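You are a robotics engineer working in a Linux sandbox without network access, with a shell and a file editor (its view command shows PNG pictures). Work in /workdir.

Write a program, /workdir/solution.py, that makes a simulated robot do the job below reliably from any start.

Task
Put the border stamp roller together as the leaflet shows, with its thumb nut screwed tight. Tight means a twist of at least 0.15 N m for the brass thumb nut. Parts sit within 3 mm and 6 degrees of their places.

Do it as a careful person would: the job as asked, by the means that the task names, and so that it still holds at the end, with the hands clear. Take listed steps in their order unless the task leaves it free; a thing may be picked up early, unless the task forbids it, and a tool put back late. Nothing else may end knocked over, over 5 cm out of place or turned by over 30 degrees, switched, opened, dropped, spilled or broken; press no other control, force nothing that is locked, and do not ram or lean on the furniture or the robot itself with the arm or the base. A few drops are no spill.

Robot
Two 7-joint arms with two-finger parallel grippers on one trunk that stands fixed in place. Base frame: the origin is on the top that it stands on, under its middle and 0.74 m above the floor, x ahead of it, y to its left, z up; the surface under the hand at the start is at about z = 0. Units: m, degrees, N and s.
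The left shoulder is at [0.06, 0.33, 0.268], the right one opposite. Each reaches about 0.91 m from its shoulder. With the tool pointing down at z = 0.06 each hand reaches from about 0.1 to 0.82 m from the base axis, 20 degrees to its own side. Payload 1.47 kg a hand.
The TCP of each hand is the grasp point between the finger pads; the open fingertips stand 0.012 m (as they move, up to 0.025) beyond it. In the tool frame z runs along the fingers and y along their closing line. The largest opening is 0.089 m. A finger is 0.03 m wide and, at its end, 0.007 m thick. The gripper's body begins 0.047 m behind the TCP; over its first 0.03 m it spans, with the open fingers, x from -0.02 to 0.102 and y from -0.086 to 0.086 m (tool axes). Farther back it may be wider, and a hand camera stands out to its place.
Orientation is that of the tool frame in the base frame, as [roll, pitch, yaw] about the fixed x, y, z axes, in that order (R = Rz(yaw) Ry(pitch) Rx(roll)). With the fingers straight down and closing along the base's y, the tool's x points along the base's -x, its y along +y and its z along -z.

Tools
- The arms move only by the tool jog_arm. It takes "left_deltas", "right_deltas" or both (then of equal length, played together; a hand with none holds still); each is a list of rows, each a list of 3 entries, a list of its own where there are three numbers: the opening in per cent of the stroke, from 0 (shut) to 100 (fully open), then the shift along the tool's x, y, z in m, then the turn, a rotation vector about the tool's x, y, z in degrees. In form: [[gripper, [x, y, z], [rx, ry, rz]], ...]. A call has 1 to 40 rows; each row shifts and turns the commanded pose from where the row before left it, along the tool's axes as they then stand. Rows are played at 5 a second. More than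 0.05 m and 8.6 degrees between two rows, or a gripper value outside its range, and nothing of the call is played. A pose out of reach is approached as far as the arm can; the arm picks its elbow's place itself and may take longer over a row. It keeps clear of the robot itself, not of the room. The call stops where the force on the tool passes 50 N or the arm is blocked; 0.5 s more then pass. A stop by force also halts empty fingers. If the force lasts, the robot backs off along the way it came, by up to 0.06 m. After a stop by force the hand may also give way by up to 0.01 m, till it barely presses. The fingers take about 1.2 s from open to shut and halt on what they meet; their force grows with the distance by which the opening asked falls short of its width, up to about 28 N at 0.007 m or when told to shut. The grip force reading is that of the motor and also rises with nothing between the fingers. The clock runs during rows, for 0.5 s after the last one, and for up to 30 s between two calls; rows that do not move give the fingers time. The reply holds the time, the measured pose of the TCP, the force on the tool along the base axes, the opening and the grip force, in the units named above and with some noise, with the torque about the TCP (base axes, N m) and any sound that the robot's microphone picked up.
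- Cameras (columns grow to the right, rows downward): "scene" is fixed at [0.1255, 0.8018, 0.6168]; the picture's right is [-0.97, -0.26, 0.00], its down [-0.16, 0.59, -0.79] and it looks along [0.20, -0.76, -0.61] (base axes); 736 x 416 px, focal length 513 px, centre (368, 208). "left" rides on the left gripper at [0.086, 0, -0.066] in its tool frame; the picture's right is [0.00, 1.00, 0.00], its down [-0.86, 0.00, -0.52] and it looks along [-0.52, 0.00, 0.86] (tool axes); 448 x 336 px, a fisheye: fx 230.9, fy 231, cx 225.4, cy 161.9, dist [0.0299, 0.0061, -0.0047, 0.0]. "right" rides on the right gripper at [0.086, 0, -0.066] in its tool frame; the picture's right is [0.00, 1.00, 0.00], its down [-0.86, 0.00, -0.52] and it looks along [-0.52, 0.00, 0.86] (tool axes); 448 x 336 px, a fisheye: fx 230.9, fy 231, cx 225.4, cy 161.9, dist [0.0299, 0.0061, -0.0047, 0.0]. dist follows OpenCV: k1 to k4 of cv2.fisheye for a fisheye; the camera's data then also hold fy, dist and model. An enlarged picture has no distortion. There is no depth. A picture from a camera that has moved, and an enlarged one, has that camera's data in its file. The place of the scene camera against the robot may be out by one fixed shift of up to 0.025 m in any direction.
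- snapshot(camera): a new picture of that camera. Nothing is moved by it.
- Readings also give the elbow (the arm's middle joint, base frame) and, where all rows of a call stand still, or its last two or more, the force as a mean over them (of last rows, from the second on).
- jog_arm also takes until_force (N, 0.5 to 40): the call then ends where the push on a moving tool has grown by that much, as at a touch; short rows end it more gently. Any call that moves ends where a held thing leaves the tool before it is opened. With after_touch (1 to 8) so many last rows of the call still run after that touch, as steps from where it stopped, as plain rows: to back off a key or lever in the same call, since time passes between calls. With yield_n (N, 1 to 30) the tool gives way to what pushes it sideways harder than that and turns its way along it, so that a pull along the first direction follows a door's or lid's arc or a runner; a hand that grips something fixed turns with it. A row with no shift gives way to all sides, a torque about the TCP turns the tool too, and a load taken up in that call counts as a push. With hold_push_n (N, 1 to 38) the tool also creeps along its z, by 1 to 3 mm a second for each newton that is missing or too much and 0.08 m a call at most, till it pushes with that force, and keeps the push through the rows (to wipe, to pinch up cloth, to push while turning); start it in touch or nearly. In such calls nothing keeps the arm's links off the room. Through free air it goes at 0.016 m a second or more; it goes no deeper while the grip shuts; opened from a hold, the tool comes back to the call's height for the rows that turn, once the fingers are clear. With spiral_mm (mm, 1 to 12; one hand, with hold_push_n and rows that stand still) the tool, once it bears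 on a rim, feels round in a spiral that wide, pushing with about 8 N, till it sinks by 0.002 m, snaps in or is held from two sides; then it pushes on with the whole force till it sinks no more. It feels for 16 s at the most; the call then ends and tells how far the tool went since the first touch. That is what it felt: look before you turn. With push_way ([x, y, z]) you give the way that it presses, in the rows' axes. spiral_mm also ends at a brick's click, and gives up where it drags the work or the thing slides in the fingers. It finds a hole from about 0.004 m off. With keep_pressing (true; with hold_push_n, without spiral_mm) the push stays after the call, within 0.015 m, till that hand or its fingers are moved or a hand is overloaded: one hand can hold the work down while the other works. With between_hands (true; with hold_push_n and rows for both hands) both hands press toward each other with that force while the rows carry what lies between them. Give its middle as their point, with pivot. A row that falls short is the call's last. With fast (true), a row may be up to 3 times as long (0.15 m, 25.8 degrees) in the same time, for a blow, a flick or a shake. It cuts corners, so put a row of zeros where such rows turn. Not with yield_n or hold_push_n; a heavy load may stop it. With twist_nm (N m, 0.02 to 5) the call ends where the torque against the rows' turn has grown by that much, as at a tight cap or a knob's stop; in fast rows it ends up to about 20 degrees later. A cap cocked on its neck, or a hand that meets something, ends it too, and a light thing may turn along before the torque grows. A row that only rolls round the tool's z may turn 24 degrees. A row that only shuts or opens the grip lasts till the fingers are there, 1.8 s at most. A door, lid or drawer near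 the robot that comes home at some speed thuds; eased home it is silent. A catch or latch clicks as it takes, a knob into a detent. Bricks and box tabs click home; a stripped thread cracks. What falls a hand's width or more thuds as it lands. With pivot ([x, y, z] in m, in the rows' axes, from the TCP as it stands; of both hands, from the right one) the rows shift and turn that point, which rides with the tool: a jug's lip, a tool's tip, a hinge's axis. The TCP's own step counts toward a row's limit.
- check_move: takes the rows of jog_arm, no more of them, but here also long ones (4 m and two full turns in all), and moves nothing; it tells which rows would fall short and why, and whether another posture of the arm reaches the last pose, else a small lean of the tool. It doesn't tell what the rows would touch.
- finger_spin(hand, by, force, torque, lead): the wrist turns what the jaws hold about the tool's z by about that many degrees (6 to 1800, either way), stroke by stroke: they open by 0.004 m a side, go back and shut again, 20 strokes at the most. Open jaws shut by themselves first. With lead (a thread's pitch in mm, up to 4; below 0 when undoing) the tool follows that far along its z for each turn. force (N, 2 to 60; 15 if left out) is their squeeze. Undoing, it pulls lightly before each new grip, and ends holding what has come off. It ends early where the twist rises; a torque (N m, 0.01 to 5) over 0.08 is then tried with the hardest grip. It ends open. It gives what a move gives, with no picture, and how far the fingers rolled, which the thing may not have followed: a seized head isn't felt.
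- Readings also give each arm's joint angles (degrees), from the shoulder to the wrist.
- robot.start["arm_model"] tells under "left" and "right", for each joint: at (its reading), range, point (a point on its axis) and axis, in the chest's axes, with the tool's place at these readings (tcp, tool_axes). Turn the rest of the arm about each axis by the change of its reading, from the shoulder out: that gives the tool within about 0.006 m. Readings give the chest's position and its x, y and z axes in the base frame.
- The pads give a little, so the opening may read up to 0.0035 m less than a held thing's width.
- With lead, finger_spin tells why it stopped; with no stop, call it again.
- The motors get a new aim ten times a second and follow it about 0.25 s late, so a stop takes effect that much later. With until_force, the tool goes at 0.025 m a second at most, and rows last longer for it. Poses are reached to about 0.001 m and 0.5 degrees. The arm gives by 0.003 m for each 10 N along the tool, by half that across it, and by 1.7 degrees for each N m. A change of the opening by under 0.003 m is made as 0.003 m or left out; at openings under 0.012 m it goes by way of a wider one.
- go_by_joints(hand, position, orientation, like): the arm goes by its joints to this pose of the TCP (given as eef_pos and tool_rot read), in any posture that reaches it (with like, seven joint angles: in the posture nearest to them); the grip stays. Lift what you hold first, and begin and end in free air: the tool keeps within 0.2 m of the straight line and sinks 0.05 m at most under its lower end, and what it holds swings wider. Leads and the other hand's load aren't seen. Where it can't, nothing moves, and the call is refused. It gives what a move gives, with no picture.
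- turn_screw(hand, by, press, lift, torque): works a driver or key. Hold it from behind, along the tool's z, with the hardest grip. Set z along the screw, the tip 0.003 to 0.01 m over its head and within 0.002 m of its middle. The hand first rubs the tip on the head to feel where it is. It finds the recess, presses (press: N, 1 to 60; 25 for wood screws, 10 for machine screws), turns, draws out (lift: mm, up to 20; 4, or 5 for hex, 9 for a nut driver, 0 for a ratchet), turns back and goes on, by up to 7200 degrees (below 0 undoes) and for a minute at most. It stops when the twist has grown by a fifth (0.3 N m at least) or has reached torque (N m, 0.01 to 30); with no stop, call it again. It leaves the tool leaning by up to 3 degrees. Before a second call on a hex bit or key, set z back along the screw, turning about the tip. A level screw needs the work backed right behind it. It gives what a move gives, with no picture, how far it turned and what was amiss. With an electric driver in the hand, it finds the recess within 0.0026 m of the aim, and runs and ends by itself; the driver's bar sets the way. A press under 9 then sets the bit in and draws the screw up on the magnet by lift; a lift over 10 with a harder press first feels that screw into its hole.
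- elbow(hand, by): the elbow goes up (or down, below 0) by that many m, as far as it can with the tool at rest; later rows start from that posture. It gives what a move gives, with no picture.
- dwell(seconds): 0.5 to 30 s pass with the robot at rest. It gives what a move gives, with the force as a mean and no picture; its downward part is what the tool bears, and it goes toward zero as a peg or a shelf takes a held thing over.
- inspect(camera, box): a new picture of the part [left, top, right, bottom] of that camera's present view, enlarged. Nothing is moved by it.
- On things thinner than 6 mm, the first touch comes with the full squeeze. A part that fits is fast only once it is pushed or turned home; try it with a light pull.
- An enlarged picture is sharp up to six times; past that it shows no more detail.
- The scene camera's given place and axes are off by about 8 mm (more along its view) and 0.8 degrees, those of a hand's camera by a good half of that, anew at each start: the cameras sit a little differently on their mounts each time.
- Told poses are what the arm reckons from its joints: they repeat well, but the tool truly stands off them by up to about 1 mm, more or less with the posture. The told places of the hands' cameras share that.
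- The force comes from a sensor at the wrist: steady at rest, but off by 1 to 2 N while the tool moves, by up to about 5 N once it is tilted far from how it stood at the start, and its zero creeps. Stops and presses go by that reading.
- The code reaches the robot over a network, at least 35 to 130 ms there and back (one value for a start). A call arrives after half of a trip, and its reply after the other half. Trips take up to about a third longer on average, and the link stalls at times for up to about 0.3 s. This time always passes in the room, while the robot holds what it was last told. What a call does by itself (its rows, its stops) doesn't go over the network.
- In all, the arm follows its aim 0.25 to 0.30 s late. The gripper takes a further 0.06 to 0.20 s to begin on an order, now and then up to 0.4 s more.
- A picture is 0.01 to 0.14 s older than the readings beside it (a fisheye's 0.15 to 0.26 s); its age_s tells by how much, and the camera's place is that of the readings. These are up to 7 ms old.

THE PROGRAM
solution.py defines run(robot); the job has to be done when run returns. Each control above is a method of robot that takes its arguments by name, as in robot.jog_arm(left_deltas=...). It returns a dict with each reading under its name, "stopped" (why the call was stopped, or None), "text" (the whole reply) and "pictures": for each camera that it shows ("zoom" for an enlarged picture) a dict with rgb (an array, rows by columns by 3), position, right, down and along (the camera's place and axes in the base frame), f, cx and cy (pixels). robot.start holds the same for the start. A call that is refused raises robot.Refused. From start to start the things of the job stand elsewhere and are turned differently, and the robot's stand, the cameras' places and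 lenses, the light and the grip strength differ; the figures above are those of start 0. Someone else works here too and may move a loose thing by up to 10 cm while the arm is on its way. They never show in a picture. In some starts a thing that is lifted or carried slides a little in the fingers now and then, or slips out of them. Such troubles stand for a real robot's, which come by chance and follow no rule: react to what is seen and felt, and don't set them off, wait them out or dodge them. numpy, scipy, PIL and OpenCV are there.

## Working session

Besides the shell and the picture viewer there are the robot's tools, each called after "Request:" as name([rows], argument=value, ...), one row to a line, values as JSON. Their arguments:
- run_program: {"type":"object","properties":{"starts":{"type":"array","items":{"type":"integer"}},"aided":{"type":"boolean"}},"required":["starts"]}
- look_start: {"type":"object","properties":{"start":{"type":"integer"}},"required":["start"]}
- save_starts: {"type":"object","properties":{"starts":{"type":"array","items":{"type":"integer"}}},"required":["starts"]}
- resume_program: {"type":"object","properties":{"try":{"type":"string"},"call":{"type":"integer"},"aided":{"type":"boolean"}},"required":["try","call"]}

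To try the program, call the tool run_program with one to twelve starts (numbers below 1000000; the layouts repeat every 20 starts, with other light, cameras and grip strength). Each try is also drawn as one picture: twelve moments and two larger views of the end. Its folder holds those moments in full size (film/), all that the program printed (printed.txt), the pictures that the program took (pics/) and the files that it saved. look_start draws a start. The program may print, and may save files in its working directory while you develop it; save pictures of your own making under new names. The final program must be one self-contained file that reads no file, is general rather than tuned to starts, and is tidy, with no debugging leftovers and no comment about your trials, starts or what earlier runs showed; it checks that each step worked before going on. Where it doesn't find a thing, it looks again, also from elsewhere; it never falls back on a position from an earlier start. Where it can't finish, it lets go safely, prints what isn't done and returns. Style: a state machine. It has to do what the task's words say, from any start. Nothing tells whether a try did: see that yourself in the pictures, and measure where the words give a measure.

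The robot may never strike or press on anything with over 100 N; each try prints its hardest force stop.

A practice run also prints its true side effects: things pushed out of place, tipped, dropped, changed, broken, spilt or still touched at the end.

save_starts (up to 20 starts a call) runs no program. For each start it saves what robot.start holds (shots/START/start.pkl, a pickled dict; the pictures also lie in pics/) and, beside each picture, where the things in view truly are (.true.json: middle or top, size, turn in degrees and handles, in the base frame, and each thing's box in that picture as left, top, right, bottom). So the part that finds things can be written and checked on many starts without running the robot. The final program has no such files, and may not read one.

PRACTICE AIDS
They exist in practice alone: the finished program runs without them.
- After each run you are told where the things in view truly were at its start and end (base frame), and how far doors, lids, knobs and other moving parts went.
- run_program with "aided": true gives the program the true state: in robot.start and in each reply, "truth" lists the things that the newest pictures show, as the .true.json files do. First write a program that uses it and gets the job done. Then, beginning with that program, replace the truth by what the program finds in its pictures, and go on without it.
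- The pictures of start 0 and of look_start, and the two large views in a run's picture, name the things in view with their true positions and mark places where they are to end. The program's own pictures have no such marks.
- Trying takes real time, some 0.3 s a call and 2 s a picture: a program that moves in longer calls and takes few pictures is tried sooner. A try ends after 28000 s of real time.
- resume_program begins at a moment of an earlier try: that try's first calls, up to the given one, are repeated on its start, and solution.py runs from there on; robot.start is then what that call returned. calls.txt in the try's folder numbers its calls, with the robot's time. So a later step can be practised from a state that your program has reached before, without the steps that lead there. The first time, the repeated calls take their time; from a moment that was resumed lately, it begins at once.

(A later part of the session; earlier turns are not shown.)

Request:
run_program(starts=[0,6,8,9], aided=true)

```text
start 0: the program ran to its end; ended at 80 s after 80 calls; force stops 0; side effects: none; picture: runs/006_start0/film.png
truly, at the start (base frame, m): roller handle middle [0.343, 0.107, 0.025], turned -19.0 degrees; pink stamp wheel middle [0.386, 0.385, 0.012], turned -67.0 degrees; black spacer middle [0.232, -0.051, 0.017], turned -91.0 degrees; teal stamp wheel middle [0.293, 0.395, 0.011], turned -67.0 degrees; steel side plate middle [0.311, -0.088, 0.016], turned -91.0 degrees; brass thumb nut middle [0.23, -0.121, 0.013], turned -91.0 degrees; roller fittings tray middle [0.266, -0.087, 0.009], turned -91.0 degrees; roller leaflet middle [0.597, 0.052, 0.133], turned -92.0 degrees; stamp wheel tray middle [0.338, 0.392, 0.008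], turned -67.0 degrees
truly, at the end (base frame, m): roller handle middle [0.343, 0.107, 0.025], turned -19.0 degrees; pink stamp wheel middle [0.355, 0.414, 0.012], turned -68.0 degrees; black spacer middle [0.232, -0.051, 0.017], turned -91.0 degrees; teal stamp wheel middle [0.293, 0.395, 0.011], turned -67.0 degrees; steel side plate middle [0.311, -0.088, 0.016], turned -91.0 degrees; brass thumb nut middle [0.23, -0.121, 0.013], turned -91.0 degrees; roller fittings tray middle [0.266, -0.087, 0.009], turned -91.0 degrees; roller leaflet middle [0.597, 0.052, 0.133], turned -92.0 degrees; stamp wheel tray middle [0.338, 0.392, 0.008], turned -67.0 degrees
right go [ 0.35 -0.3   0.55] q [-35. -22.  24.  79.  10. 120. -97.] dq [ 3.9  0.4 -2.2  0.2 -1.1 -0.5  1.4] err [-0.4  0.5 -0.8] [-0.4 -0.1  0.1] sim 3.1 plan 0.04 real 1.0
left go [0.386 0.385 0.087] q [  6. -12. -16. 156.  -6.  36. -95.] dq [ 3.2 -0.1 -3.5 -0.  -0.9  0.1  0.5] err [-0.2  0.   0.2] [ 0.   0.2 -0.1] sim 3.1 plan 0.04 real 0.9
[0.3861 0.3851 0.0869] [180.   -0.1 -90.1] [0.3859 0.2982 0.1524] [-1.      0.0014  0.0008]
[0.3861 0.3851 0.0869] [180.   -0.1 -90.1] [0.3859 0.2982 0.1524] [-1.      0.0014  0.0009]
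[0.3861 0.3851 0.0869] [180.   -0.1 -90.1] [0.3859 0.2982 0.1524] [-1.      0.0014  0.0009]
[0.3861 0.3851 0.0869] [180.   -0.1 -90.1] [0.3859 0.2982 0.1524] [-1.      0.0014  0.0009]
left go [0.27 0.08 0.2 ] q [ 49. -26.   1. 147.   0.  60. -40.] dq [-1.4 -0.1  1.3  0.   0.6 -0.  -0.5] err [ 0.8  0.1 -0.3] [0.1 0.  0.1] sim 2.6 plan 0.04 real 0.8

start 6: the program ran to its end; ended at 85 s after 83 calls; force stops 0; side effects: none; picture: runs/006_start6/film.png
truly, at the start (base frame, m): roller handle middle [0.337, 0.193, 0.025], turned -153.0 degrees; pink stamp wheel middle [0.41, 0.341, 0.012], turned -99.0 degrees; black spacer middle [0.248, -0.066, 0.017], turned -69.0 degrees; teal stamp wheel middle [0.336, 0.399, 0.011], turned -99.0 degrees; steel side plate middle [0.336, -0.069, 0.016], turned -69.0 degrees; brass thumb nut middle [0.274, -0.131, 0.013], turned -69.0 degrees; roller fittings tray middle [0.294, -0.086, 0.009], turned -69.0 degrees; roller leaflet middle [0.6, 0.158, 0.133], turned -89.0 degrees; stamp wheel tray middle [0.372, 0.373, 0.008], turned -99.0 degrees
truly, at the end (base frame, m): roller handle middle [0.337, 0.193, 0.025], turned -153.0 degrees; pink stamp wheel middle [0.41, 0.341, 0.012], turned -99.0 degrees; black spacer middle [0.248, -0.066, 0.017], turned -69.0 degrees; teal stamp wheel middle [0.336, 0.399, 0.011], turned -99.0 degrees; steel side plate middle [0.336, -0.069, 0.016], turned -69.0 degrees; brass thumb nut middle [0.274, -0.131, 0.013], turned -69.0 degrees; roller fittings tray middle [0.294, -0.086, 0.009], turned -69.0 degrees; roller leaflet middle [0.6, 0.158, 0.133], turned -89.0 degrees; stamp wheel tray middle [0.372, 0.373, 0.008], turned -99.0 degrees
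right go [ 0.35 -0.3   0.55] q [-35. -22.  24.  79.  10. 121. -97.] dq [ 4.1  0.4 -2.4  0.3 -1.  -0.5  1.3] err [-0.4  0.3  0.1] [-0.2  0.1  0. ] sim 7.4 plan 0.04 real 2.4
left go [0.41  0.341 0.087] q [ 19.  -9. -21. 152.  -5.  36. -88.] dq [ 0.2  0.1 -0.3  0.   0.3 -0.1 -0.6] err [ 0.1 -0.1  0.6] [-0.   0.2  0.3] sim 3.3 plan 0.04 real 1.0
[0.4102 0.3409 0.0866] [-179.9   -0.1  -89.8] [0.4101 0.2542 0.1523] [-1.     -0.0041 -0.0019]
[0.4102 0.3409 0.0866] [-179.9   -0.1  -89.8] [0.4101 0.2542 0.1523] [-1.     -0.0041 -0.002 ]
[0.4102 0.3409 0.0866] [-179.9   -0.1  -89.8] [0.4101 0.2542 0.1523] [-1.     -0.0041 -0.002 ]
[0.4102 0.3409 0.0866] [-179.9   -0.1  -89.8] [0.4101 0.2542 0.1523] [-1.     -0.0041 -0.002 ]
left go [0.27 0.08 0.2 ] q [ 56. -27.  -5. 147.  -3.  60. -38.] dq [ 0.1 -0.1 -0.2  0.1 -0.1 -0.   0.1] err [-0.6 -0.4 -0.2] [ 0.1 -0.  -0.1] sim 2.6 plan 0.05 real 0.6

start 8: the program ran to its end; ended at 72 s after 78 calls; force stops 0; side effects: none; picture: runs/006_start8/film.png
truly, at the start (base frame, m): roller handle middle [0.351, 0.114, 0.025], turned 17.0 degrees; pink stamp wheel middle [0.399, 0.338, 0.012], turned -101.0 degrees; black spacer middle [0.252, -0.085, 0.017], turned -120.0 degrees; teal stamp wheel middle [0.327, 0.397, 0.011], turned -101.0 degrees; steel side plate middle [0.304, -0.155, 0.016], turned -120.0 degrees; brass thumb nut middle [0.217, -0.145, 0.013], turned -120.0 degrees; roller leaflet middle [0.596, 0.147, 0.133], turned -90.0 degrees; stamp wheel tray middle [0.362, 0.37, 0.008], turned -101.0 degrees; roller fittings tray middle [0.265, -0.133, 0.009], turned -120.0 degrees
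truly, at the end (base frame, m): roller handle middle [0.351, 0.114, 0.025], turned 17.0 degrees; pink stamp wheel middle [0.399, 0.338, 0.012], turned -101.0 degrees; black spacer middle [0.252, -0.085, 0.017], turned -120.0 degrees; teal stamp wheel middle [0.327, 0.397, 0.011], turned -101.0 degrees; steel side plate middle [0.304, -0.155, 0.016], turned -120.0 degrees; brass thumb nut middle [0.217, -0.145, 0.013], turned -120.0 degrees; roller fittings tray middle [0.265, -0.133, 0.009], turned -120.0 degrees; roller leaflet middle [0.596, 0.147, 0.133], turned -90.0 degrees; stamp wheel tray middle [0.362, 0.37, 0.008], turned -101.0 degrees
right go [ 0.35 -0.3   0.55] q [-35. -22.  24.  79.  10. 120. -97.] dq [ 4.1  0.7 -2.  -0.  -1.4 -0.3  1.8] err [ 0.1 -0.1 -0.3] [ 0.  -0.3  0.2] sim 2.9 plan 0.04 real 1.0
left go [0.399 0.338 0.087] q [ 17. -11. -19. 154.  -6.  36. -87.] dq [ 0.9 -0.  -1.1  0.2 -0.2 -0.2  0.3] err [-0.5  0.6  0.7] [ 0.1  0.1 -0.2] sim 2.1 plan 0.04 real 0.6
[0.3987 0.3382 0.0867] [-179.9    0.   -90. ] [0.399  0.2521 0.1519] [-1.     -0.0007 -0.0018]
[0.3987 0.3382 0.0867] [-179.9    0.   -90. ] [0.399  0.2521 0.1519] [-1.     -0.0007 -0.0018]
[0.3987 0.3382 0.0867] [-179.9    0.   -90. ] [0.399  0.2521 0.1519] [-1.     -0.0007 -0.0018]
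[0.3987 0.3382 0.0867] [-179.9    0.   -90. ] [0.399  0.2521 0.1519] [-1.     -0.0007 -0.0018]
left go [0.27 0.08 0.2 ] q [ 54. -27.  -4. 147.  -2.  60. -38.] dq [-1.8  0.   1.7 -0.1  0.7  0.1 -0.5] err [ 0.   0.3 -0.3] [ 0.1 -0.1 -0.1] sim 1.7 plan 0.05 real 0.4

start 9: the program ran to its end; ended at 86 s after 89 calls; force stops 0; side effects: none; picture: runs/006_start9/film.png
truly, at the start (base frame, m): roller handle middle [0.323, 0.201, 0.025], turned 33.0 degrees; pink stamp wheel middle [0.385, 0.397, 0.012], turned -91.0 degrees; black spacer middle [0.246, -0.023, 0.017], turned -99.0 degrees; teal stamp wheel middle [0.304, 0.443, 0.011], turned -91.0 degrees; steel side plate middle [0.319, -0.07, 0.016], turned -99.0 degrees; brass thumb nut middle [0.235, -0.092, 0.013], turned -99.0 degrees; roller leaflet middle [0.607, 0.166, 0.133], turned -89.0 degrees; stamp wheel tray middle [0.343, 0.422, 0.008], turned -91.0 degrees; roller fittings tray middle [0.275, -0.063, 0.009], turned -99.0 degrees; iron type holder middle [0.34, 0.64, 0.011], turned -90.0 degrees
truly, at the end (base frame, m): roller handle middle [0.323, 0.201, 0.025], turned 33.0 degrees; pink stamp wheel middle [0.385, 0.397, 0.012], turned -91.0 degrees; black spacer middle [0.246, -0.023, 0.017], turned -99.0 degrees; teal stamp wheel middle [0.304, 0.443, 0.011], turned -91.0 degrees; steel side plate middle [0.319, -0.07, 0.016], turned -99.0 degrees; brass thumb nut middle [0.235, -0.092, 0.013], turned -99.0 degrees; roller fittings tray middle [0.275, -0.063, 0.009], turned -99.0 degrees; roller leaflet middle [0.607, 0.166, 0.133], turned -89.0 degrees; stamp wheel tray middle [0.343, 0.422, 0.008], turned -91.0 degrees
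right go [ 0.35 -0.3   0.55] q [-35. -22.  24.  79.  10. 120. -97.] dq [ 4.   0.7 -2.3  0.  -0.9 -0.3  1.6] err [-0.1  0.1 -0.2] [-0.1  0.3  0.2] sim 14.7 plan 0.04 real 4.5
left go [0.385 0.397 0.087] q [  9. -13. -22. 156.  -8.  36. -96.] dq [-0.2  0.   0.3  0.1  0.2 -0.1 -0.2] err [0.5 0.6 0.8] [-0.   0.1  0.1] sim 2.0 plan 0.04 real 0.6
[0.3853 0.3967 0.087 ] [180.   -0.1 -90.1] [0.3854 0.3108 0.1527] [-1.      0.0014  0.0015]
[0.3853 0.3967 0.087 ] [180.   -0.1 -90.1] [0.3854 0.3108 0.1527] [-1.      0.0014  0.0015]
[0.3853 0.3967 0.087 ] [180.   -0.1 -90.1] [0.3854 0.3108 0.1527] [-1.      0.0013  0.0015]
[0.3853 0.3967 0.087 ] [180.   -0.1 -90.1] [0.3854 0.3108 0.1527] [-1.      0.0014  0.0015]
left go [0.27 0.08 0.2 ] q [ 51. -27.  -1. 147.  -1.  60. -40.] dq [ 0.2  0.1 -0.  -0.1 -0.2  0.1  0.6] err [ 0.5 -0.1  0. ] [ 0.1 -0.2 -0.3] sim 2.5 plan 0.04 real 0.7
```

```bash
cd /workdir && ls . dev dev/src runs && cat dev/src/a_head.py dev/src/b_arm.py
```

```text
.:
dev
pics
runs
shots
solution.py
start0

dev:
a.png
b.png
fake.py
geo.py
kin0.py
kin1.py
mont.py
ov.py
showd.py
sph.py
src
t1.py
t2.py
t3.py
top.py
x1.py
x2.py
x3.py
x4.py
x_cam.py
x_lib.py

dev/src:
a_head.py
b_arm.py

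runs:
002_start0
003_start0
004_start16
004_start4
005_start14
005_start4
006_start0
006_start6
006_start8
006_start9
"""Puts the border stamp roller together as its leaflet shows and screws the thumb nut tight."""
import cv2
import numpy as np
from scipy.spatial.transform import Rotation

UP = np.array([0.0, 0.0, 1.0])


class Setback(Exception):
    """A step did not work out; the state machine decides how to go on."""


# ---------------------------------------------------------------- poses (4 x 4 matrices)

def pose(position=(0, 0, 0), turn=(0, 0, 0)):
    """The pose with this position and rotation vector (degrees)."""
    result = np.eye(4)
    result[:3, :3] = Rotation.from_rotvec(np.array(turn, float), degrees=True).as_matrix()
    result[:3, 3] = position
    return result


def flat(position, yaw):
    return pose(position, (0, 0, yaw))


def hand_pose(position, heading, lean=0.0):
    """Fingers down and the camera looking along the heading; a lean raises the camera's side."""
    return flat(position, heading) @ pose(turn=(0, 180, 0)) @ pose(turn=(0, lean, 0))


def shifted(frame, shift):
    return pose(shift) @ frame


def apply(frame, points):
    return np.asarray(points) @ frame[:3, :3].T + frame[:3, 3]


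def inverse(frame):
    return np.linalg.inv(frame)


def turn_of(frame):
    return Rotation.from_matrix(frame[:3, :3]).as_rotvec(degrees=True)


def yaw_of(frame):
    return np.degrees(np.arctan2(frame[1, 0], frame[0, 0]))


def tilt_of(frame):
    return np.degrees(np.arccos(min(1.0, abs(frame[2, 2]))))


def wrap(angle, period=360.0):
    return (angle + period / 2) % period - period / 2


def norm(vectors):
    return np.linalg.norm(vectors, axis=-1)


# ---------------------------------------------------------------- the arms

STROKE = 0.089
SIDE_WALL_Y, BACK_WALL_X = -0.45, 0.68
LEAFLET_SLOPE, LEAFLET_TOP = np.radians(56), 0.27
CRUISE_Z = 0.075

# Balls that wrap an arm at zero joint angles: link, x, outward y, z from the shoulder, radius.
ARM_BALLS = np.array([
    [0, 0, 0, -.25, .065], [0, 0, 0, -.19, .052], [0, 0, 0, -.13, .05], [1, 0, 0, -.06, .05],
    [2, 0, -.08, 0, .052], [2, 0, 0, 0, .052], [2, 0, -.08, .115, .05], [2, 0, 0, .115, .05],
    [2, 0, 0, .19, .048], [3, .052, 0, .293, .052], [4, .052, .09, .293, .05],
    [4, -.025, .085, .39, .048], [4, -.025, 0, .39, .048], [5, -.025, 0, .48, .045],
    [5, -.025, .06, .56, .032], [5, -.025, .07, .636, .042], [6, -.025, 0, .636, .045],
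    [6, -.101, 0, .61, .042], [6, -.101, 0, .70, .042], [7, -.101, 0, .78, .044],
    [7, -.101, .052, .825, .032], [7, -.101, -.052, .825, .032], [7, -.187, 0, .816, .022],
    [7, -.101, .028, .875, .02], [7, -.101, -.028, .875, .02]])
BALL_LINK, BALL_RADIUS = ARM_BALLS[:, 0].astype(int), ARM_BALLS[:, 4]


def ball_gap(first, first_radius, second, second_radius):
    """The least gap between two sets of balls, for each posture."""
    square = ((first ** 2).sum(-1)[:, :, None] + (second ** 2).sum(-1)[:, None]
              - 2 * first @ second.transpose(0, 2, 1))
    return (np.sqrt(np.abs(square)) - first_radius[:, None] - second_radius).min((1, 2))


class Chain:
    """Kinematics of one arm, for many postures (rows of joint angles in radians) at once."""

    def __init__(self, model, chest):
        self.low, self.high = np.radians(model["range"]).T
        self.points = np.array(model["point"]) + chest
        self.axes = np.array(model["axis"]) / norm(model["axis"])[:, None]
        self.tool = pose(np.array(model["tcp"]) + chest)
        self.tool[:3, :3] = Rotation.from_matrix(np.transpose(model["tool_axes"])).as_matrix()
        links = self.links(-np.radians([model["at"]]))
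        points, axes = self.joints(links)
        self.points, self.axes, self.tool = points[0], axes[0], links[0, 7] @ self.tool
        self.ball_centres = self.points[0] + ARM_BALLS[:, 1:4] * [1, np.sign(self.points[0, 1]), 1]

    def links(self, postures):
        frames = np.tile(np.eye(4), (len(postures), 8, 1, 1))
        for k in range(7):
            turn = Rotation.from_rotvec(postures[:, k, None] * self.axes[k]).as_matrix()
            frames[:, k + 1, :3, :3] = turn
            frames[:, k + 1, :3, 3] = self.points[k] - turn @ self.points[k]
            frames[:, k + 1] = frames[:, k] @ frames[:, k + 1]
        return frames

    def joints(self, links):
        turns = links[:, :7, :3, :3]
        return (np.einsum("nkij,kj->nki", turns, self.points) + links[:, :7, :3, 3],
                np.einsum("nkij,kj->nki", turns, self.axes))

    def tools(self, postures):
        return self.links(postures)[:, 7] @ self.tool

    def balls(self, postures):
        links = self.links(postures)[:, BALL_LINK]
        return np.einsum("nkij,kj->nki", links[..., :3, :3], self.ball_centres) + links[..., :3, 3]

    def solve(self, goals, postures):
        """Postures for the goal poses, found from the given ones, and whether each reaches."""
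        for _ in range(30):
            links = self.links(postures)
            tools = links[:, 7] @ self.tool
            points, axes = self.joints(links)
            turn = goals[..., :3, :3] @ tools[:, :3, :3].transpose(0, 2, 1)
            error = np.hstack([goals[..., :3, 3] - tools[:, :3, 3],
                               0.25 * Rotation.from_matrix(turn).as_rotvec()])
            if norm(error).max() < 1e-4:
                break
            rates = np.concatenate([np.cross(axes, tools[:, None, :3, 3] - points), 0.25 * axes], 2)
            damped = rates.transpose(0, 2, 1) @ rates + 1e-4 * np.eye(6)
            step = (rates @ np.linalg.solve(damped, error[..., None]))[..., 0]
            step /= np.maximum(1, np.abs(step).max(1, keepdims=True) / 0.4)
            postures = np.clip(postures + step, self.low + 0.05, self.high - 0.05)
        return postures, norm(error) < 5e-4


class Arm:
    """One arm: its readings, the choice of its postures and its moves."""

    def __init__(self, cell, side):
        self.cell, self.side = cell, side
        self.chain = Chain(cell.robot.start["arm_model"][side], cell.robot.start["chest position"])
        self.other = None
        self.opening = STROKE
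        self.random = np.random.default_rng(0)

    def reading(self, name):
        return np.array(self.cell.readings[f"{self.side}_{name}"], float)

    @property
    def pose(self):
        turn = Rotation.from_euler("xyz", self.reading("tool_rot"), degrees=True)
        return pose(self.reading("eef_pos"), turn.as_rotvec(degrees=True))

    @property
    def posture(self):
        return np.radians(self.reading("joint angles"))

    @property
    def width(self):
        return float(self.reading("gripper_width"))

    def clearance(self, postures):
        """The least gap to the walls, the leaflet, the trunk, the other arm and the arm itself."""
        balls, radius = self.chain.balls(postures), BALL_RADIUS
        x, y, z = balls.transpose(2, 0, 1)
        before = -apply(inverse(self.cell.leaflet_foot), balls)[..., 0]
        leaflet = np.maximum(before * np.sin(LEAFLET_SLOPE) + z * np.cos(LEAFLET_SLOPE), z - LEAFLET_TOP)
        trunk = np.hypot(x, y) - np.where(z < 0.14, 0.1, 0.05)
        table = np.where((BALL_LINK > 1) & (BALL_LINK < 7), z - 0.06, 1.0)
        room = np.min([y - SIDE_WALL_Y, BACK_WALL_X - x, leaflet, trunk, table], 0) - radius
        lower, upper = BALL_LINK <= 2, BALL_LINK >= 5
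        other = self.other.chain.balls(self.other.posture[None])
        return np.min([room[:, BALL_LINK > 1].min(1), ball_gap(balls, radius, other, radius),
                       ball_gap(balls[:, lower], radius[lower], balls[:, upper], radius[upper])], 0)

    def discomfort(self, postures):
        """Grows near obstacles, joint limits and the wrist's singularity, and with a low elbow."""
        gap = self.clearance(postures)
        margin = np.minimum(postures - self.chain.low, self.chain.high - postures)
        cost = (np.clip(1 - gap / 0.04, 0, None) ** 2 * 8
                + (np.clip(1 - margin / np.radians([30, 30, 30, 20, 30, 30, 40]), 0, None) ** 2).sum(1) * 6
                + np.clip(1 - np.abs(postures[:, 5]) / 0.5, 0, None) ** 2 * 6
                + 0.5 * postures[:, 1] ** 2 + 0.3 * postures[:, 2] ** 2 + 1.5 * (postures[:, 5] < 0))
        return np.where(gap > 0.004, cost, np.inf)

    def choose(self, options, costs=0.0, keep_wrist=False):
        """Picks one of the options, each a run of nearby poses; returns it and its first posture."""
        options, now = np.array(options), self.posture
        count = max(24, 240 // len(options))
        index = np.repeat(np.arange(len(options)), count)
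        reach = options[index, 0, :3, 3] - self.chain.points[0]
        seeds = self.random.normal([0, 0, 0, 2.4, 0, 0.8, 0], [0.3, 0.4, 0.7, 0.3, 0.3, 0.2, 1.5], (len(index), 7))
        seeds[:, 0] += np.arctan2(reach[:, 1], reach[:, 0]) * self.chain.axes[0, 2] - seeds[:, 2]
        seeds[1::2, 4:6] = self.random.choice([-2.6, 2.6], (len(index) // 2, 1)) * [1, 0] + [0, -0.7]
        seeds[::count] = now
        cost, postures, first = np.broadcast_to(costs, len(options))[index].astype(float), seeds, None
        for step in range(options.shape[1]):
            before = postures
            postures, reached = self.chain.solve(options[index, step], before)
            first = postures if first is None else first
            steady = step == 0 or np.abs(postures - before).max(1) < 1.0
            cost += np.where(reached & steady, self.discomfort(postures) / options.shape[1], np.inf)
        cost += 0.25 * norm((first - now) * [1, 1, 1, 1, 1, 1, 0.4])
        if keep_wrist:
            cost[first[:, 5] * now[5] < 0] = np.inf
        best = np.argmin(cost)
        if not np.isfinite(cost[best]):
            raise Setback(f"the {self.side} arm has no clear posture for the place")
        return options[index[best]], first[best]

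    def route(self, goal):
        """A clear way to the goal posture: the straight one in joint angles, bent where need be."""
        now = self.posture
        share = np.linspace(0, 1, 17)[:, None]
        waves = np.hstack([np.sin(np.pi * share), np.sin(2 * np.pi * share)])
        ends = np.array([now, goal])
        gap_ends, z_ends = self.clearance(ends), self.chain.tools(ends)[:, 2, 3]
        near_end = np.abs(share - [0, 1]) * np.abs(goal - now).max()
        gap_needed = np.minimum(0.025, (gap_ends - 0.004 + 0.03 * near_end).min(1))
        z_needed = np.minimum(CRUISE_Z, z_ends.min()) - 0.006
        mean, spread = np.zeros((2, 7)), 0.1 + 0.12 * np.abs(goal - now).max()
        for attempt in range(14):
            bends = mean + spread * self.random.normal(size=(120 if attempt else 1, 2, 7)) * [[1], [0.4]]
            bends[0] = mean
            ways = np.clip(now + share * (goal - now) + waves @ bends, self.chain.low, self.chain.high)
            postures = ways.reshape(-1, 7)
            tools = self.chain.tools(postures)
            lack = (np.clip(gap_needed - self.clearance(postures).reshape(len(ways), -1), 0, None)
                    + np.clip(z_needed - tools[:, 2, 3], 0, None).reshape(len(ways), -1)).sum(1)
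            order = np.argsort(lack + 0.002 * np.sqrt((bends ** 2).sum((1, 2))))
            if lack[order[0]] < 0.002:
                return ways[order[0]]
            mean, spread = bends[order[:8]].mean(0), spread * 0.8
        raise Setback(f"the {self.side} arm has no clear way")

    def go(self, goal):
        """Travels to a posture in hops that are short enough to stay on the planned way."""
        way = self.route(goal)
        while len(way) > 1:
            hop = max(k for k in range(1, len(way)) if k == 1 or self.is_straight(way[:k + 1]))
            way = way[hop:]
            target = self.chain.tools(way[:1])[0]
            angles = Rotation.from_matrix(target[:3, :3]).as_euler("xyz", degrees=True)
            reply = self.cell.call("go_by_joints", hand=self.side, position=target[:3, 3].tolist(),
                                   orientation=angles.tolist(), like=np.degrees(way[0]).tolist())
            if reply["stopped"]:
                raise Setback(reply["stopped"])

    def is_straight(self, way):
        chord = np.linspace(way[0], way[-1], len(way))
        on_way, on_chord = self.chain.tools(way)[:, :3, 3], self.chain.tools(chord)[:, :3, 3]
        line = np.linspace(on_way[0], on_way[-1], len(way))
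        return norm(on_way - on_chord).max() < 0.006 and norm(on_way - line).max() < 0.04

    def rows(self, goal, step):
        change = inverse(self.pose) @ goal
        shift, turn = change[:3, 3], turn_of(change)
        count = int(max(1, np.ceil(norm(shift) / step), np.ceil(norm(turn) / 7)))
        return [[100 * self.opening / STROKE, apply(pose(turn=-turn * k / count), shift / count).tolist(),
                 (turn / count).tolist()] for k in range(count)]

    def jog(self, rows, **options):
        return self.cell.call("jog_arm", **{f"{self.side}_deltas": rows}, **options)

    def move(self, goal, step=0.025, **options):
        """Moves in a straight line; returns why it was stopped, if it was."""
        return self.jog(self.rows(goal, step), **options)["stopped"]

    def rise(self, height):
        if self.pose[2, 3] < height - 0.002:
            self.move(shifted(self.pose, UP * (height - self.pose[2, 3])), 0.015)

    def set_fingers(self, opening):
        self.opening = float(np.clip(opening, 0, STROKE))
        self.jog([[100 * self.opening / STROKE, [0, 0, 0], [0, 0, 0]]])


class Cell:
    """The robot, its latest readings and the leaflet that its arms have to keep clear of."""

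    def __init__(self, robot):
        self.robot, self.readings = robot, dict(robot.start)
        self.leaflet_foot = flat((0.36, 0, 0), 0)
        self.left, self.right = Arm(self, "left"), Arm(self, "right")
        self.left.other, self.right.other = self.right, self.left

    def call(self, control, **arguments):
        try:
            reply = getattr(self.robot, control)(**arguments)
        except self.robot.Refused as refusal:
            raise Setback(f"{control} was refused: {refusal}") from refusal
        self.readings.update(reply)
        return reply
```

```bash
cd /workdir && cat dev/x_cam.py dev/x4.py dev/geo.py dev/t3.py dev/fake.py dev/showd.py dev/mont.py dev/top.py
```

```text
import pickle,time
np.set_printoptions(precision=4,suppress=True,linewidth=200)
D=[]
def cam_pose(pic):
    T=np.eye(4); T[:3,:3]=Rotation.from_matrix(np.array([pic['right'],pic['down'],pic['along']]).T).as_matrix(); T[:3,3]=pic['position']; return T
def fish(lens,v):
    r=np.hypot(v[...,0],v[...,1]).clip(1e-9); th=np.arctan2(r,v[...,2]); k=lens['dist']
    td=th*(1+k[0]*th**2+k[1]*th**4+k[2]*th**6)
    return np.stack([lens['cx']+lens['f']*td*v[...,0]/r,lens['cy']+lens['fy']*td*v[...,1]/r],-1)
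def setup(c):
    for a in (c.left,c.right):
        a.lens=c.robot.start['pictures'][a.side]; a.mount=inverse(a.pose)@cam_pose(a.lens)
def zoom(a,tag,pts,pad=4):
    u=fish(a.lens,apply(inverse(a.pose@a.mount),pts)); lo=u.min(0)-pad; hi=u.max(0)+pad
    h,w=a.lens['rgb'].shape[:2]
    box=[int(max(0,lo[0])),int(max(0,lo[1])),int(min(w,hi[0])),int(min(h,hi[1]))]
    z=a.cell.robot.inspect(camera=a.side,box=box)['pictures']['zoom']
    D.append(dict(tag=tag,side=a.side,pose=a.pose,width=a.width,pic=z,box=box)); return z
def snap(a,tag):
    z=a.cell.robot.snapshot(camera=a.side)['pictures'][a.side]
    D.append(dict(tag=tag,side=a.side,pose=a.pose,width=a.width,pic=z)); return z
def cube(p,r,h=0.01):
    return np.array(p)+np.array([[r*np.cos(a),r*np.sin(a),z] for a in np.arange(8)*np.pi/4 for z in (-h,h)])
def goto(a,options,**k):
    t=time.time(); o,q=a.choose(options,**k); t1=time.time(); t0=a.cell.readings['time_s']; a.go(q)
    e=inverse(o[0])@a.pose
    print(a.side,'go',o[0][:3,3],'q',np.degrees(q).round(),'dq',np.degrees(a.posture-q).round(1),'err',(e[:3,3]*1e3).round(1),turn_of(e).round(2),'sim',round(a.cell.readings['time_s']-t0,1),'plan',round(t1-t,2),'real',round(time.time()-t1,1))
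    return o
def settle(a): a.cell.call('dwell',seconds=0.5)
def get_truth(robot):
    T={t['name']:t for t in robot.start['truth']}
    return T
def set_leaflet(c,T):
    l=T['roller leaflet']; c.leaflet_foot=flat(l['centre'][:2]+[0],l['yaw']+90)@pose((-0.0965,0,0))
def run(robot):
    c=Cell(robot); setup(c); T=get_truth(robot); L,R=c.left,c.right
    def fingers(a):
        for s in (-1,1): zoom(a,'finger',apply(a.pose,[[x,s*y,z] for x in (-.015,.015) for y in (.044,.052) for z in (.012,-.012)]),20)
    try:
        goto(R,[[hand_pose((.35,-.3,.55),h)] for h in (-90,-60,-30)]); settle(R); fingers(R)
        set_leaflet(c,T)
        p=np.array(T['pink stamp wheel']['centre'])
        goto(L,[[hand_pose(p+[0,0,.075],90)]]); settle(L); settle(L)
        for t in robot.snapshot(camera='left')['truth']: T[t['name']]=t
        p=np.array(T['pink stamp wheel']['centre'])
        for k in range(4):
            settle(L); z=zoom(L,'still',cube(p,.036)); print(L.reading('eef_pos'),L.reading('tool_rot'),z['position'],z['right'])
        for h,dx,dy,z,lean in ((90,0,0,.075,0),(90,.06,0,.05,0),(90,-.02,0,.05,0),(90,.03,.04,.05,0),(90,.03,-.04,.05,0),(90,.03,0,.1,0),(90,.03,0,.03,0),(180,0,0,.05,0),(270,0,0,.05,0),(270,.05,0,.05,0),(270,.02,0,.06,20),(270,.02,0,.09,-20),(90,.02,0,.06,20),(90,.02,0,.09,-20)):
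            if h==90 and lean==20: L.move(hand_pose(p+[0,0,.09],180))
            L.move(hand_pose(p+[0,0,z],h,lean)@pose((-dx,dy,0))); settle(L); settle(L); zoom(L,'pink',cube(p,.036))
        goto(L,[[hand_pose((.27,.08,.2),90)]]); settle(L); fingers(L)
    except Setback as e: print('SETBACK',e)
    pickle.dump((T,robot.start['pictures'],D),open('d.pkl','wb'))
from fake import *
import cv2
from scipy.optimize import least_squares
from mont import mont
globals().update(load('a_head','b_arm'))
exec(open('x_cam.py').read())
MOUNT=pose((.0865,0,-.0654),(-24.41,-24.41,87.55))
class V:
    def __init__(s,d,use='cam'):
        s.d=d; s.p=d['pic']; s.tool=cam_pose(s.p)@inverse(MOUNT) if use=='cam' else d['pose']
        im=cv2.GaussianBlur(s.p['rgb'].astype(np.float32),(0,0),1.0)
        s.gx=cv2.Sobel(im,-1,1,0,ksize=1)/2; s.gy=cv2.Sobel(im,-1,0,1,ksize=1)/2
    def cam(s,c): return s.tool@pose((.0865,0,-.0654))@pose(c[:3]*1e-3,c[3:6])@pose((-.0865,0,.0654))@MOUNT
    def proj(s,c,P):
        v=apply(inverse(s.cam(c)),P); return v[:,:2]/v[:,2:]*s.p['f']+[s.p['cx']-OFF,s.p['cy']-OFF]
    def edges(s,u,n,w,ch=None):
        t=np.arange(-w,w+.01,.25); q=(u[:,None]+t[None,:,None]*n[:,None]).astype(np.float32)
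        g=cv2.remap(s.gx,q[...,0],q[...,1],cv2.INTER_CUBIC)*n[:,None,0:1]+cv2.remap(s.gy,q[...,0],q[...,1],cv2.INTER_CUBIC)*n[:,None,1:2]
        m=np.where((np.abs(ch).sum(1)>0)[:,None],np.einsum('nkc,nc->nk',g,ch),norm(g)/1.7)
        k=m.argmax(1); ok=(k>0)&(k<len(t)-1); k=k.clip(1,len(t)-2); i=np.arange(len(u))
        a,b,c=m[i,k-1],m[i,k],m[i,k+1]; off=t[k]+.25*.5*(a-c)/np.minimum(a-2*b+c,-1e-6)
        return u+off.clip(-w,w)[:,None]*n, ok&(b>1.5)
OFF=0.5
def ring(r,z,c=(0,0),a0=0,a1=360,n=60):
    a=np.radians(np.linspace(a0,a1,n,endpoint=False)+(a1-a0)/n/2); return np.stack([c[0]+r*np.cos(a),c[1]+r*np.sin(a),z+0*a],1),np.stack([-np.sin(a),np.cos(a),0*a],1)
def seg(a,b,n=20):
    a,b=np.array(a,float),np.array(b,float); return np.linspace(a,b,n),np.tile((b-a)/norm(b-a),(n,1))
def post(r,z0,z1,eye,c=(0,0),n=15):
    e=eye[:2]-c; d=norm(e); a0=np.arctan2(e[1],e[0]); da=np.arccos(min(1,r/d)); out=[]
    for s in(-1,1):
        p=np.array(c)+r*np.array([np.cos(a0+s*da),np.sin(a0+s*da)]); out.append(seg([*p,z0],[*p,z1],n))
    return np.vstack([o[0] for o in out]),np.vstack([o[1] for o in out])
def solve(views,model,par,fixed=(),widths=(8,5,3,2),show=None,prior={}):
    """model(par,view,k)->(calib6, world points, tangents, channels); par: dict of floats"""
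    names=[k for k in par if k not in fixed]; par=dict(par); p0=dict(par)
    for w in widths:
        obs=[]
        for k,v in enumerate(views):
            c,P,Tn,ch=model(par,v,k); u=v.proj(c,P); t=v.proj(c,P+1e-4*Tn)-u; t/=norm(t)[:,None]; n=np.stack([-t[:,1],t[:,0]],1)
            e,ok=v.edges(u,n,w,ch); obs.append((e,n,ok))
        def res(x):
            q=dict(par); q.update(zip(names,x)); r=[]
            for k,(v,(e,n,ok)) in enumerate(zip(views,obs)):
                c,P,_,_=model(q,v,k); r.append((((v.proj(c,P)-e)*n).sum(1))[ok])
            r.append([(q[n]-p0[n])/s for n,s in prior.items()])
            return np.concatenate(r)
        s=least_squares(res,[par[n] for n in names],loss='soft_l1',f_scale=max(.4,w/5),max_nfev=15); par.update(zip(names,s.x))
    print('median res px',np.median(np.abs(s.fun)).round(3),len(s.fun))
    if show:
        ims=[]
        for k,v in enumerate(views):
            im=cv2.resize(v.p['rgb'],None,fx=2,fy=2,interpolation=cv2.INTER_CUBIC); c,P,_,_=model(par,v,k)
            for q in v.proj(c,P)*2+.5: cv2.circle(im,(int(round(q[0])),int(round(q[1]))),1,(0,255,0),-1)
            ims.append(im)
        mont(ims[:show[0]],'a.png',show[1],show[2])
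    return par
def cat(groups):
    P=np.vstack([g[0][0] for g in groups]);Tn=np.vstack([g[0][1] for g in groups]);ch=np.vstack([np.tile(g[1],(len(g[0][0]),1)) for g in groups]); return P*1e-3,Tn,ch.astype(float)
CN=['tx','ty','tz','rx','ry','rz']
def cal(p): return np.array([p[n] for n in CN])
def pr(p): print({k:round(float(v),2) for k,v in p.items()})
def blob(v,col):
    im=v.p['rgb'].astype(float); m=((im@col)>25).astype(np.uint8); cs,_=cv2.findContours(m,0,1); return np.array(cv2.fitEllipse(max(cs,key=len))[0])
from geo import *
for run,tag in (('005_start4','pink'),('003_start0','pink')):
  for use in ('cam','tool'):
    if run[2]=='3':
        D=[dict(tag=t,side=s,pose=pose(P[0],Rotation.from_matrix(P[1]).as_rotvec(degrees=True)),pic=z) for t,s,P,w,z in pickle.load(open(f'../runs/{run}/x1.pkl','rb'))]; c=[386,385]
    else:
        T,S,D=pickle.load(open(f'../runs/{run}/d.pkl','rb')); c=np.array(T['pink stamp wheel']['centre'])*1e3
    vs=[V(d,use) for d in D if d['tag']==tag]
    B=[blob(v,[.4,-1,.6]) for v in vs]
    s=least_squares(lambda x:np.r_[np.concatenate([v.proj(x,np.array([[x[6],x[7],18]])*1e-3)[0]-b for v,b in zip(vs,B)]),x[:3]/1,x[3:6]*5],[0]*6+[c[0],c[1]])
    par=dict(zip(CN+['x','y'],s.x)); par.update(z=18,r=22,h=5.2,dz=-.5)
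    def model(p,v,k): return (cal(p),)+cat([(ring(p['r'],p['z']+p['dz'],(p['x'],p['y'])),[-1,1,0]),(ring(p['h'],p['z'],(p['x'],p['y'])),[0,0,0])])
    def model(p,v,k):
        o=np.array([p.get(f'{a}{k}',0) for a in 'xyz'])
        P,Tn,ch=cat([(ring(p['r'],p['z']+p['dz'],(p['x'],p['y'])),[-1,1,0]),(ring(p['h'],p['z'],(p['x'],p['y'])),[0,0,0])]); return cal(p),P+o*1e-3,Tn,ch
    par=solve(vs,model,par,fixed=["z"],widths=(12,8,5,3,2)); print(run,use); pr(par)
    ex={f'{a}{k}':0. for k in range(len(vs)) for a in 'xyz'}; par.update(ex)
    par=solve(vs,model,par,fixed=["z"],widths=(4,3,2),prior={n:.3 for n in ex}); pr(par)
import pickle,sys,json,time
import numpy as np
np.set_printoptions(precision=4,suppress=True,linewidth=200)
class Fake:
    class Refused(Exception): pass
    def __init__(s,i): s.start=pickle.load(open(f'/workdir/shots/{i}/start.pkl','rb'))
def truth(i):
    T={}
    for c in ['scene','left','right']:
        for t in json.load(open(f'/workdir/shots/{i}/pics/000_{c}.true.json'))['things']: T[t['name']]=t
    return T
def load(*names):
    g={}
    exec(compile(''.join(open(f'/workdir/dev/src/{n}.py').read() for n in names),'src','exec'),g); return g
import pickle,sys
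sys.path.insert(0,'/workdir/dev')
from mont import mont
T,S,D=pickle.load(open(sys.argv[1]+'/d.pkl','rb'))
for d in D: print(d['tag'],d.get('box'),{k:v for k,v in d['pic'].items() if k in('f','cx','cy')})
mont([d['pic']['rgb'] for d in D],'/workdir/dev/a.png',int(sys.argv[2]) if len(sys.argv)>2 else 4,float(sys.argv[3]) if len(sys.argv)>3 else 1)
import sys
from PIL import Image
def mont(files,out,cols=3,scale=1.0):
    ims=[Image.open(f).convert('RGB') if isinstance(f,str) else Image.fromarray(f) for f in files]
    if scale!=1: ims=[i.resize((int(i.width*scale),int(i.height*scale)),Image.LANCZOS) for i in ims]
    w=max(i.width for i in ims);h=max(i.height for i in ims)
    rows=(len(ims)+cols-1)//cols
    M=Image.new('RGB',(w*cols,h*rows))
    for k,i in enumerate(ims): M.paste(i,((k%cols)*w,(k//cols)*h))
    M.save(out)
if __name__=='__main__':
    mont(sys.argv[4:],sys.argv[1],int(sys.argv[2]),float(sys.argv[3]))
import pickle,sys,cv2,numpy as np
sys.path.insert(0,'dev')
from mont import mont
def proj(pic,P):
    v=(P-np.array(pic['position']))@np.array([pic['right'],pic['down'],pic['along']]).T
    if pic.get('model')=='fisheye':
        r=np.hypot(v[...,0],v[...,1]); th=np.arctan2(r,v[...,2]); k=pic['dist']
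        td=th*(1+k[0]*th**2+k[1]*th**4+k[2]*th**6)
        u=np.stack([pic['cx']+pic['f']*td*v[...,0]/r,pic['cy']+pic['fy']*td*v[...,1]/r],-1); u[th>1.3]=-9
        return u
    u=np.stack([pic['cx']+pic['f']*v[...,0]/v[...,2],pic['cy']+pic['f']*v[...,1]/v[...,2]],-1); u[v[...,2]<0.01]=-9
    return u
if __name__=='__main__':
  out=[]
  for i in [0,2,4,6,10,11,15,17,18,19,5,13]:
    s=pickle.load(open(f'shots/{i}/start.pkl','rb'))
    xs=np.arange(0.8,-0.3,-0.003); ys=np.arange(0.6,-0.8,-0.003)
    X,Y=np.meshgrid(xs,ys,indexing='ij'); P=np.stack([X,Y,0*X],-1)
    u=proj(s['pictures']['scene'],P).astype(np.float32)
    im=cv2.remap(s['pictures']['scene']['rgb'],u[...,0],u[...,1],1)
    for y in (0,-.4,-.5,-.6): cv2.line(im,(int((0.6-y)/.003),0),(int((0.6-y)/.003),999),(255,0,0),1)
    for x in (0,.5): cv2.line(im,(0,int((0.8-x)/.003)),(999,int((0.8-x)/.003)),(255,0,0),1)
    cv2.putText(im,str(i),(5,20),0,.7,(255,255,0),2)
    out.append(im)
  mont(out,'dev/a.png',3)
```

```bash
cd /workdir && python dev/showd.py runs/006_start6 6 0.7 | head -30; ls runs/006_start6; cat runs/006_start6/printed.txt
```

```text
finger [79, 185, 166, 302] {'f': 643.3, 'cx': 576.9, 'cy': -66.0}
finger [284, 185, 371, 302] {'f': 644.8, 'cx': -127.2, 'cy': -66.2}
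still [170, 107, 282, 215] {'f': 891.1, 'cx': 221.1, 'cy': 227.4}
still [170, 107, 282, 215] {'f': 891.1, 'cx': 221.1, 'cy': 227.4}
still [170, 107, 282, 215] {'f': 891.1, 'cx': 221.1, 'cy': 227.4}
still [170, 107, 282, 215] {'f': 891.1, 'cx': 221.1, 'cy': 227.4}
pink [170, 106, 282, 214] {'f': 890.1, 'cx': 221.3, 'cy': 231.6}
pink [146, 8, 305, 162] {'f': 537.4, 'cx': 223.5, 'cy': 440.4}
pink [165, 150, 283, 256] {'f': 814.9, 'cx': 229.4, 'cy': 66.4}
pink [90, 73, 223, 206] {'f': 657.8, 'cx': 454.6, 'cy': 301.8}
pink [228, 71, 361, 205] {'f': 656.2, 'cx': -7.8, 'cy': 307.0}
pink [172, 58, 280, 163] {'f': 882.5, 'cx': 221.4, 'cy': 437.2}
pink [144, 77, 308, 231] {'f': 580.4, 'cx': 222.0, 'cy': 246.8}
pink [162, 121, 290, 239] {'f': 761.8, 'cx': 221.5, 'cy': 158.6}
pink [161, 121, 289, 240] {'f': 760.3, 'cx': 225.2, 'cy': 156.8}
pink [151, 31, 304, 178] {'f': 586.2, 'cx': 217.2, 'cy': 394.5}
pink [162, 119, 286, 240] {'f': 786.7, 'cx': 229.2, 'cy': 158.1}
pink [165, 29, 286, 143] {'f': 749.9, 'cx': 223.4, 'cy': 500.5}
pink [163, 118, 287, 239] {'f': 788.2, 'cx': 225.3, 'cy': 161.9}
pink [164, 30, 285, 144] {'f': 750.6, 'cx': 227.3, 'cy': 497.0}
finger [80, 185, 167, 302] {'f': 645.3, 'cx': 574.2, 'cy': -66.2}
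finger [284, 185, 372, 302] {'f': 642.8, 'cx': -128.6, 'cy': -66.0}
calls.txt
d.pkl
film
film.png
pics
printed.txt
solution.py
right go [ 0.35 -0.3   0.55] q [-35. -22.  24.  79.  10. 121. -97.] dq [ 4.1  0.4 -2.4  0.3 -1.  -0.5  1.3] err [-0.4  0.3  0.1] [-0.2  0.1  0. ] sim 7.4 plan 0.04 real 2.4
left go [0.41  0.341 0.087] q [ 19.  -9. -21. 152.  -5.  36. -88.] dq [ 0.2  0.1 -0.3  0.   0.3 -0.1 -0.6] err [ 0.1 -0.1  0.6] [-0.   0.2  0.3] sim 3.3 plan 0.04 real 1.0
[0.4102 0.3409 0.0866] [-179.9   -0.1  -89.8] [0.4101 0.2542 0.1523] [-1.     -0.0041 -0.0019]
[0.4102 0.3409 0.0866] [-179.9   -0.1  -89.8] [0.4101 0.2542 0.1523] [-1.     -0.0041 -0.002 ]
[0.4102 0.3409 0.0866] [-179.9   -0.1  -89.8] [0.4101 0.2542 0.1523] [-1.     -0.0041 -0.002 ]
[0.4102 0.3409 0.0866] [-179.9   -0.1  -89.8] [0.4101 0.2542 0.1523] [-1.     -0.0041 -0.002 ]
left go [0.27 0.08 0.2 ] q [ 56. -27.  -5. 147.  -3.  60. -38.] dq [ 0.1 -0.1 -0.2  0.1 -0.1 -0.   0.1] err [-0.6 -0.4 -0.2] [ 0.1 -0.  -0.1] sim 2.6 plan 0.05 real 0.6
```

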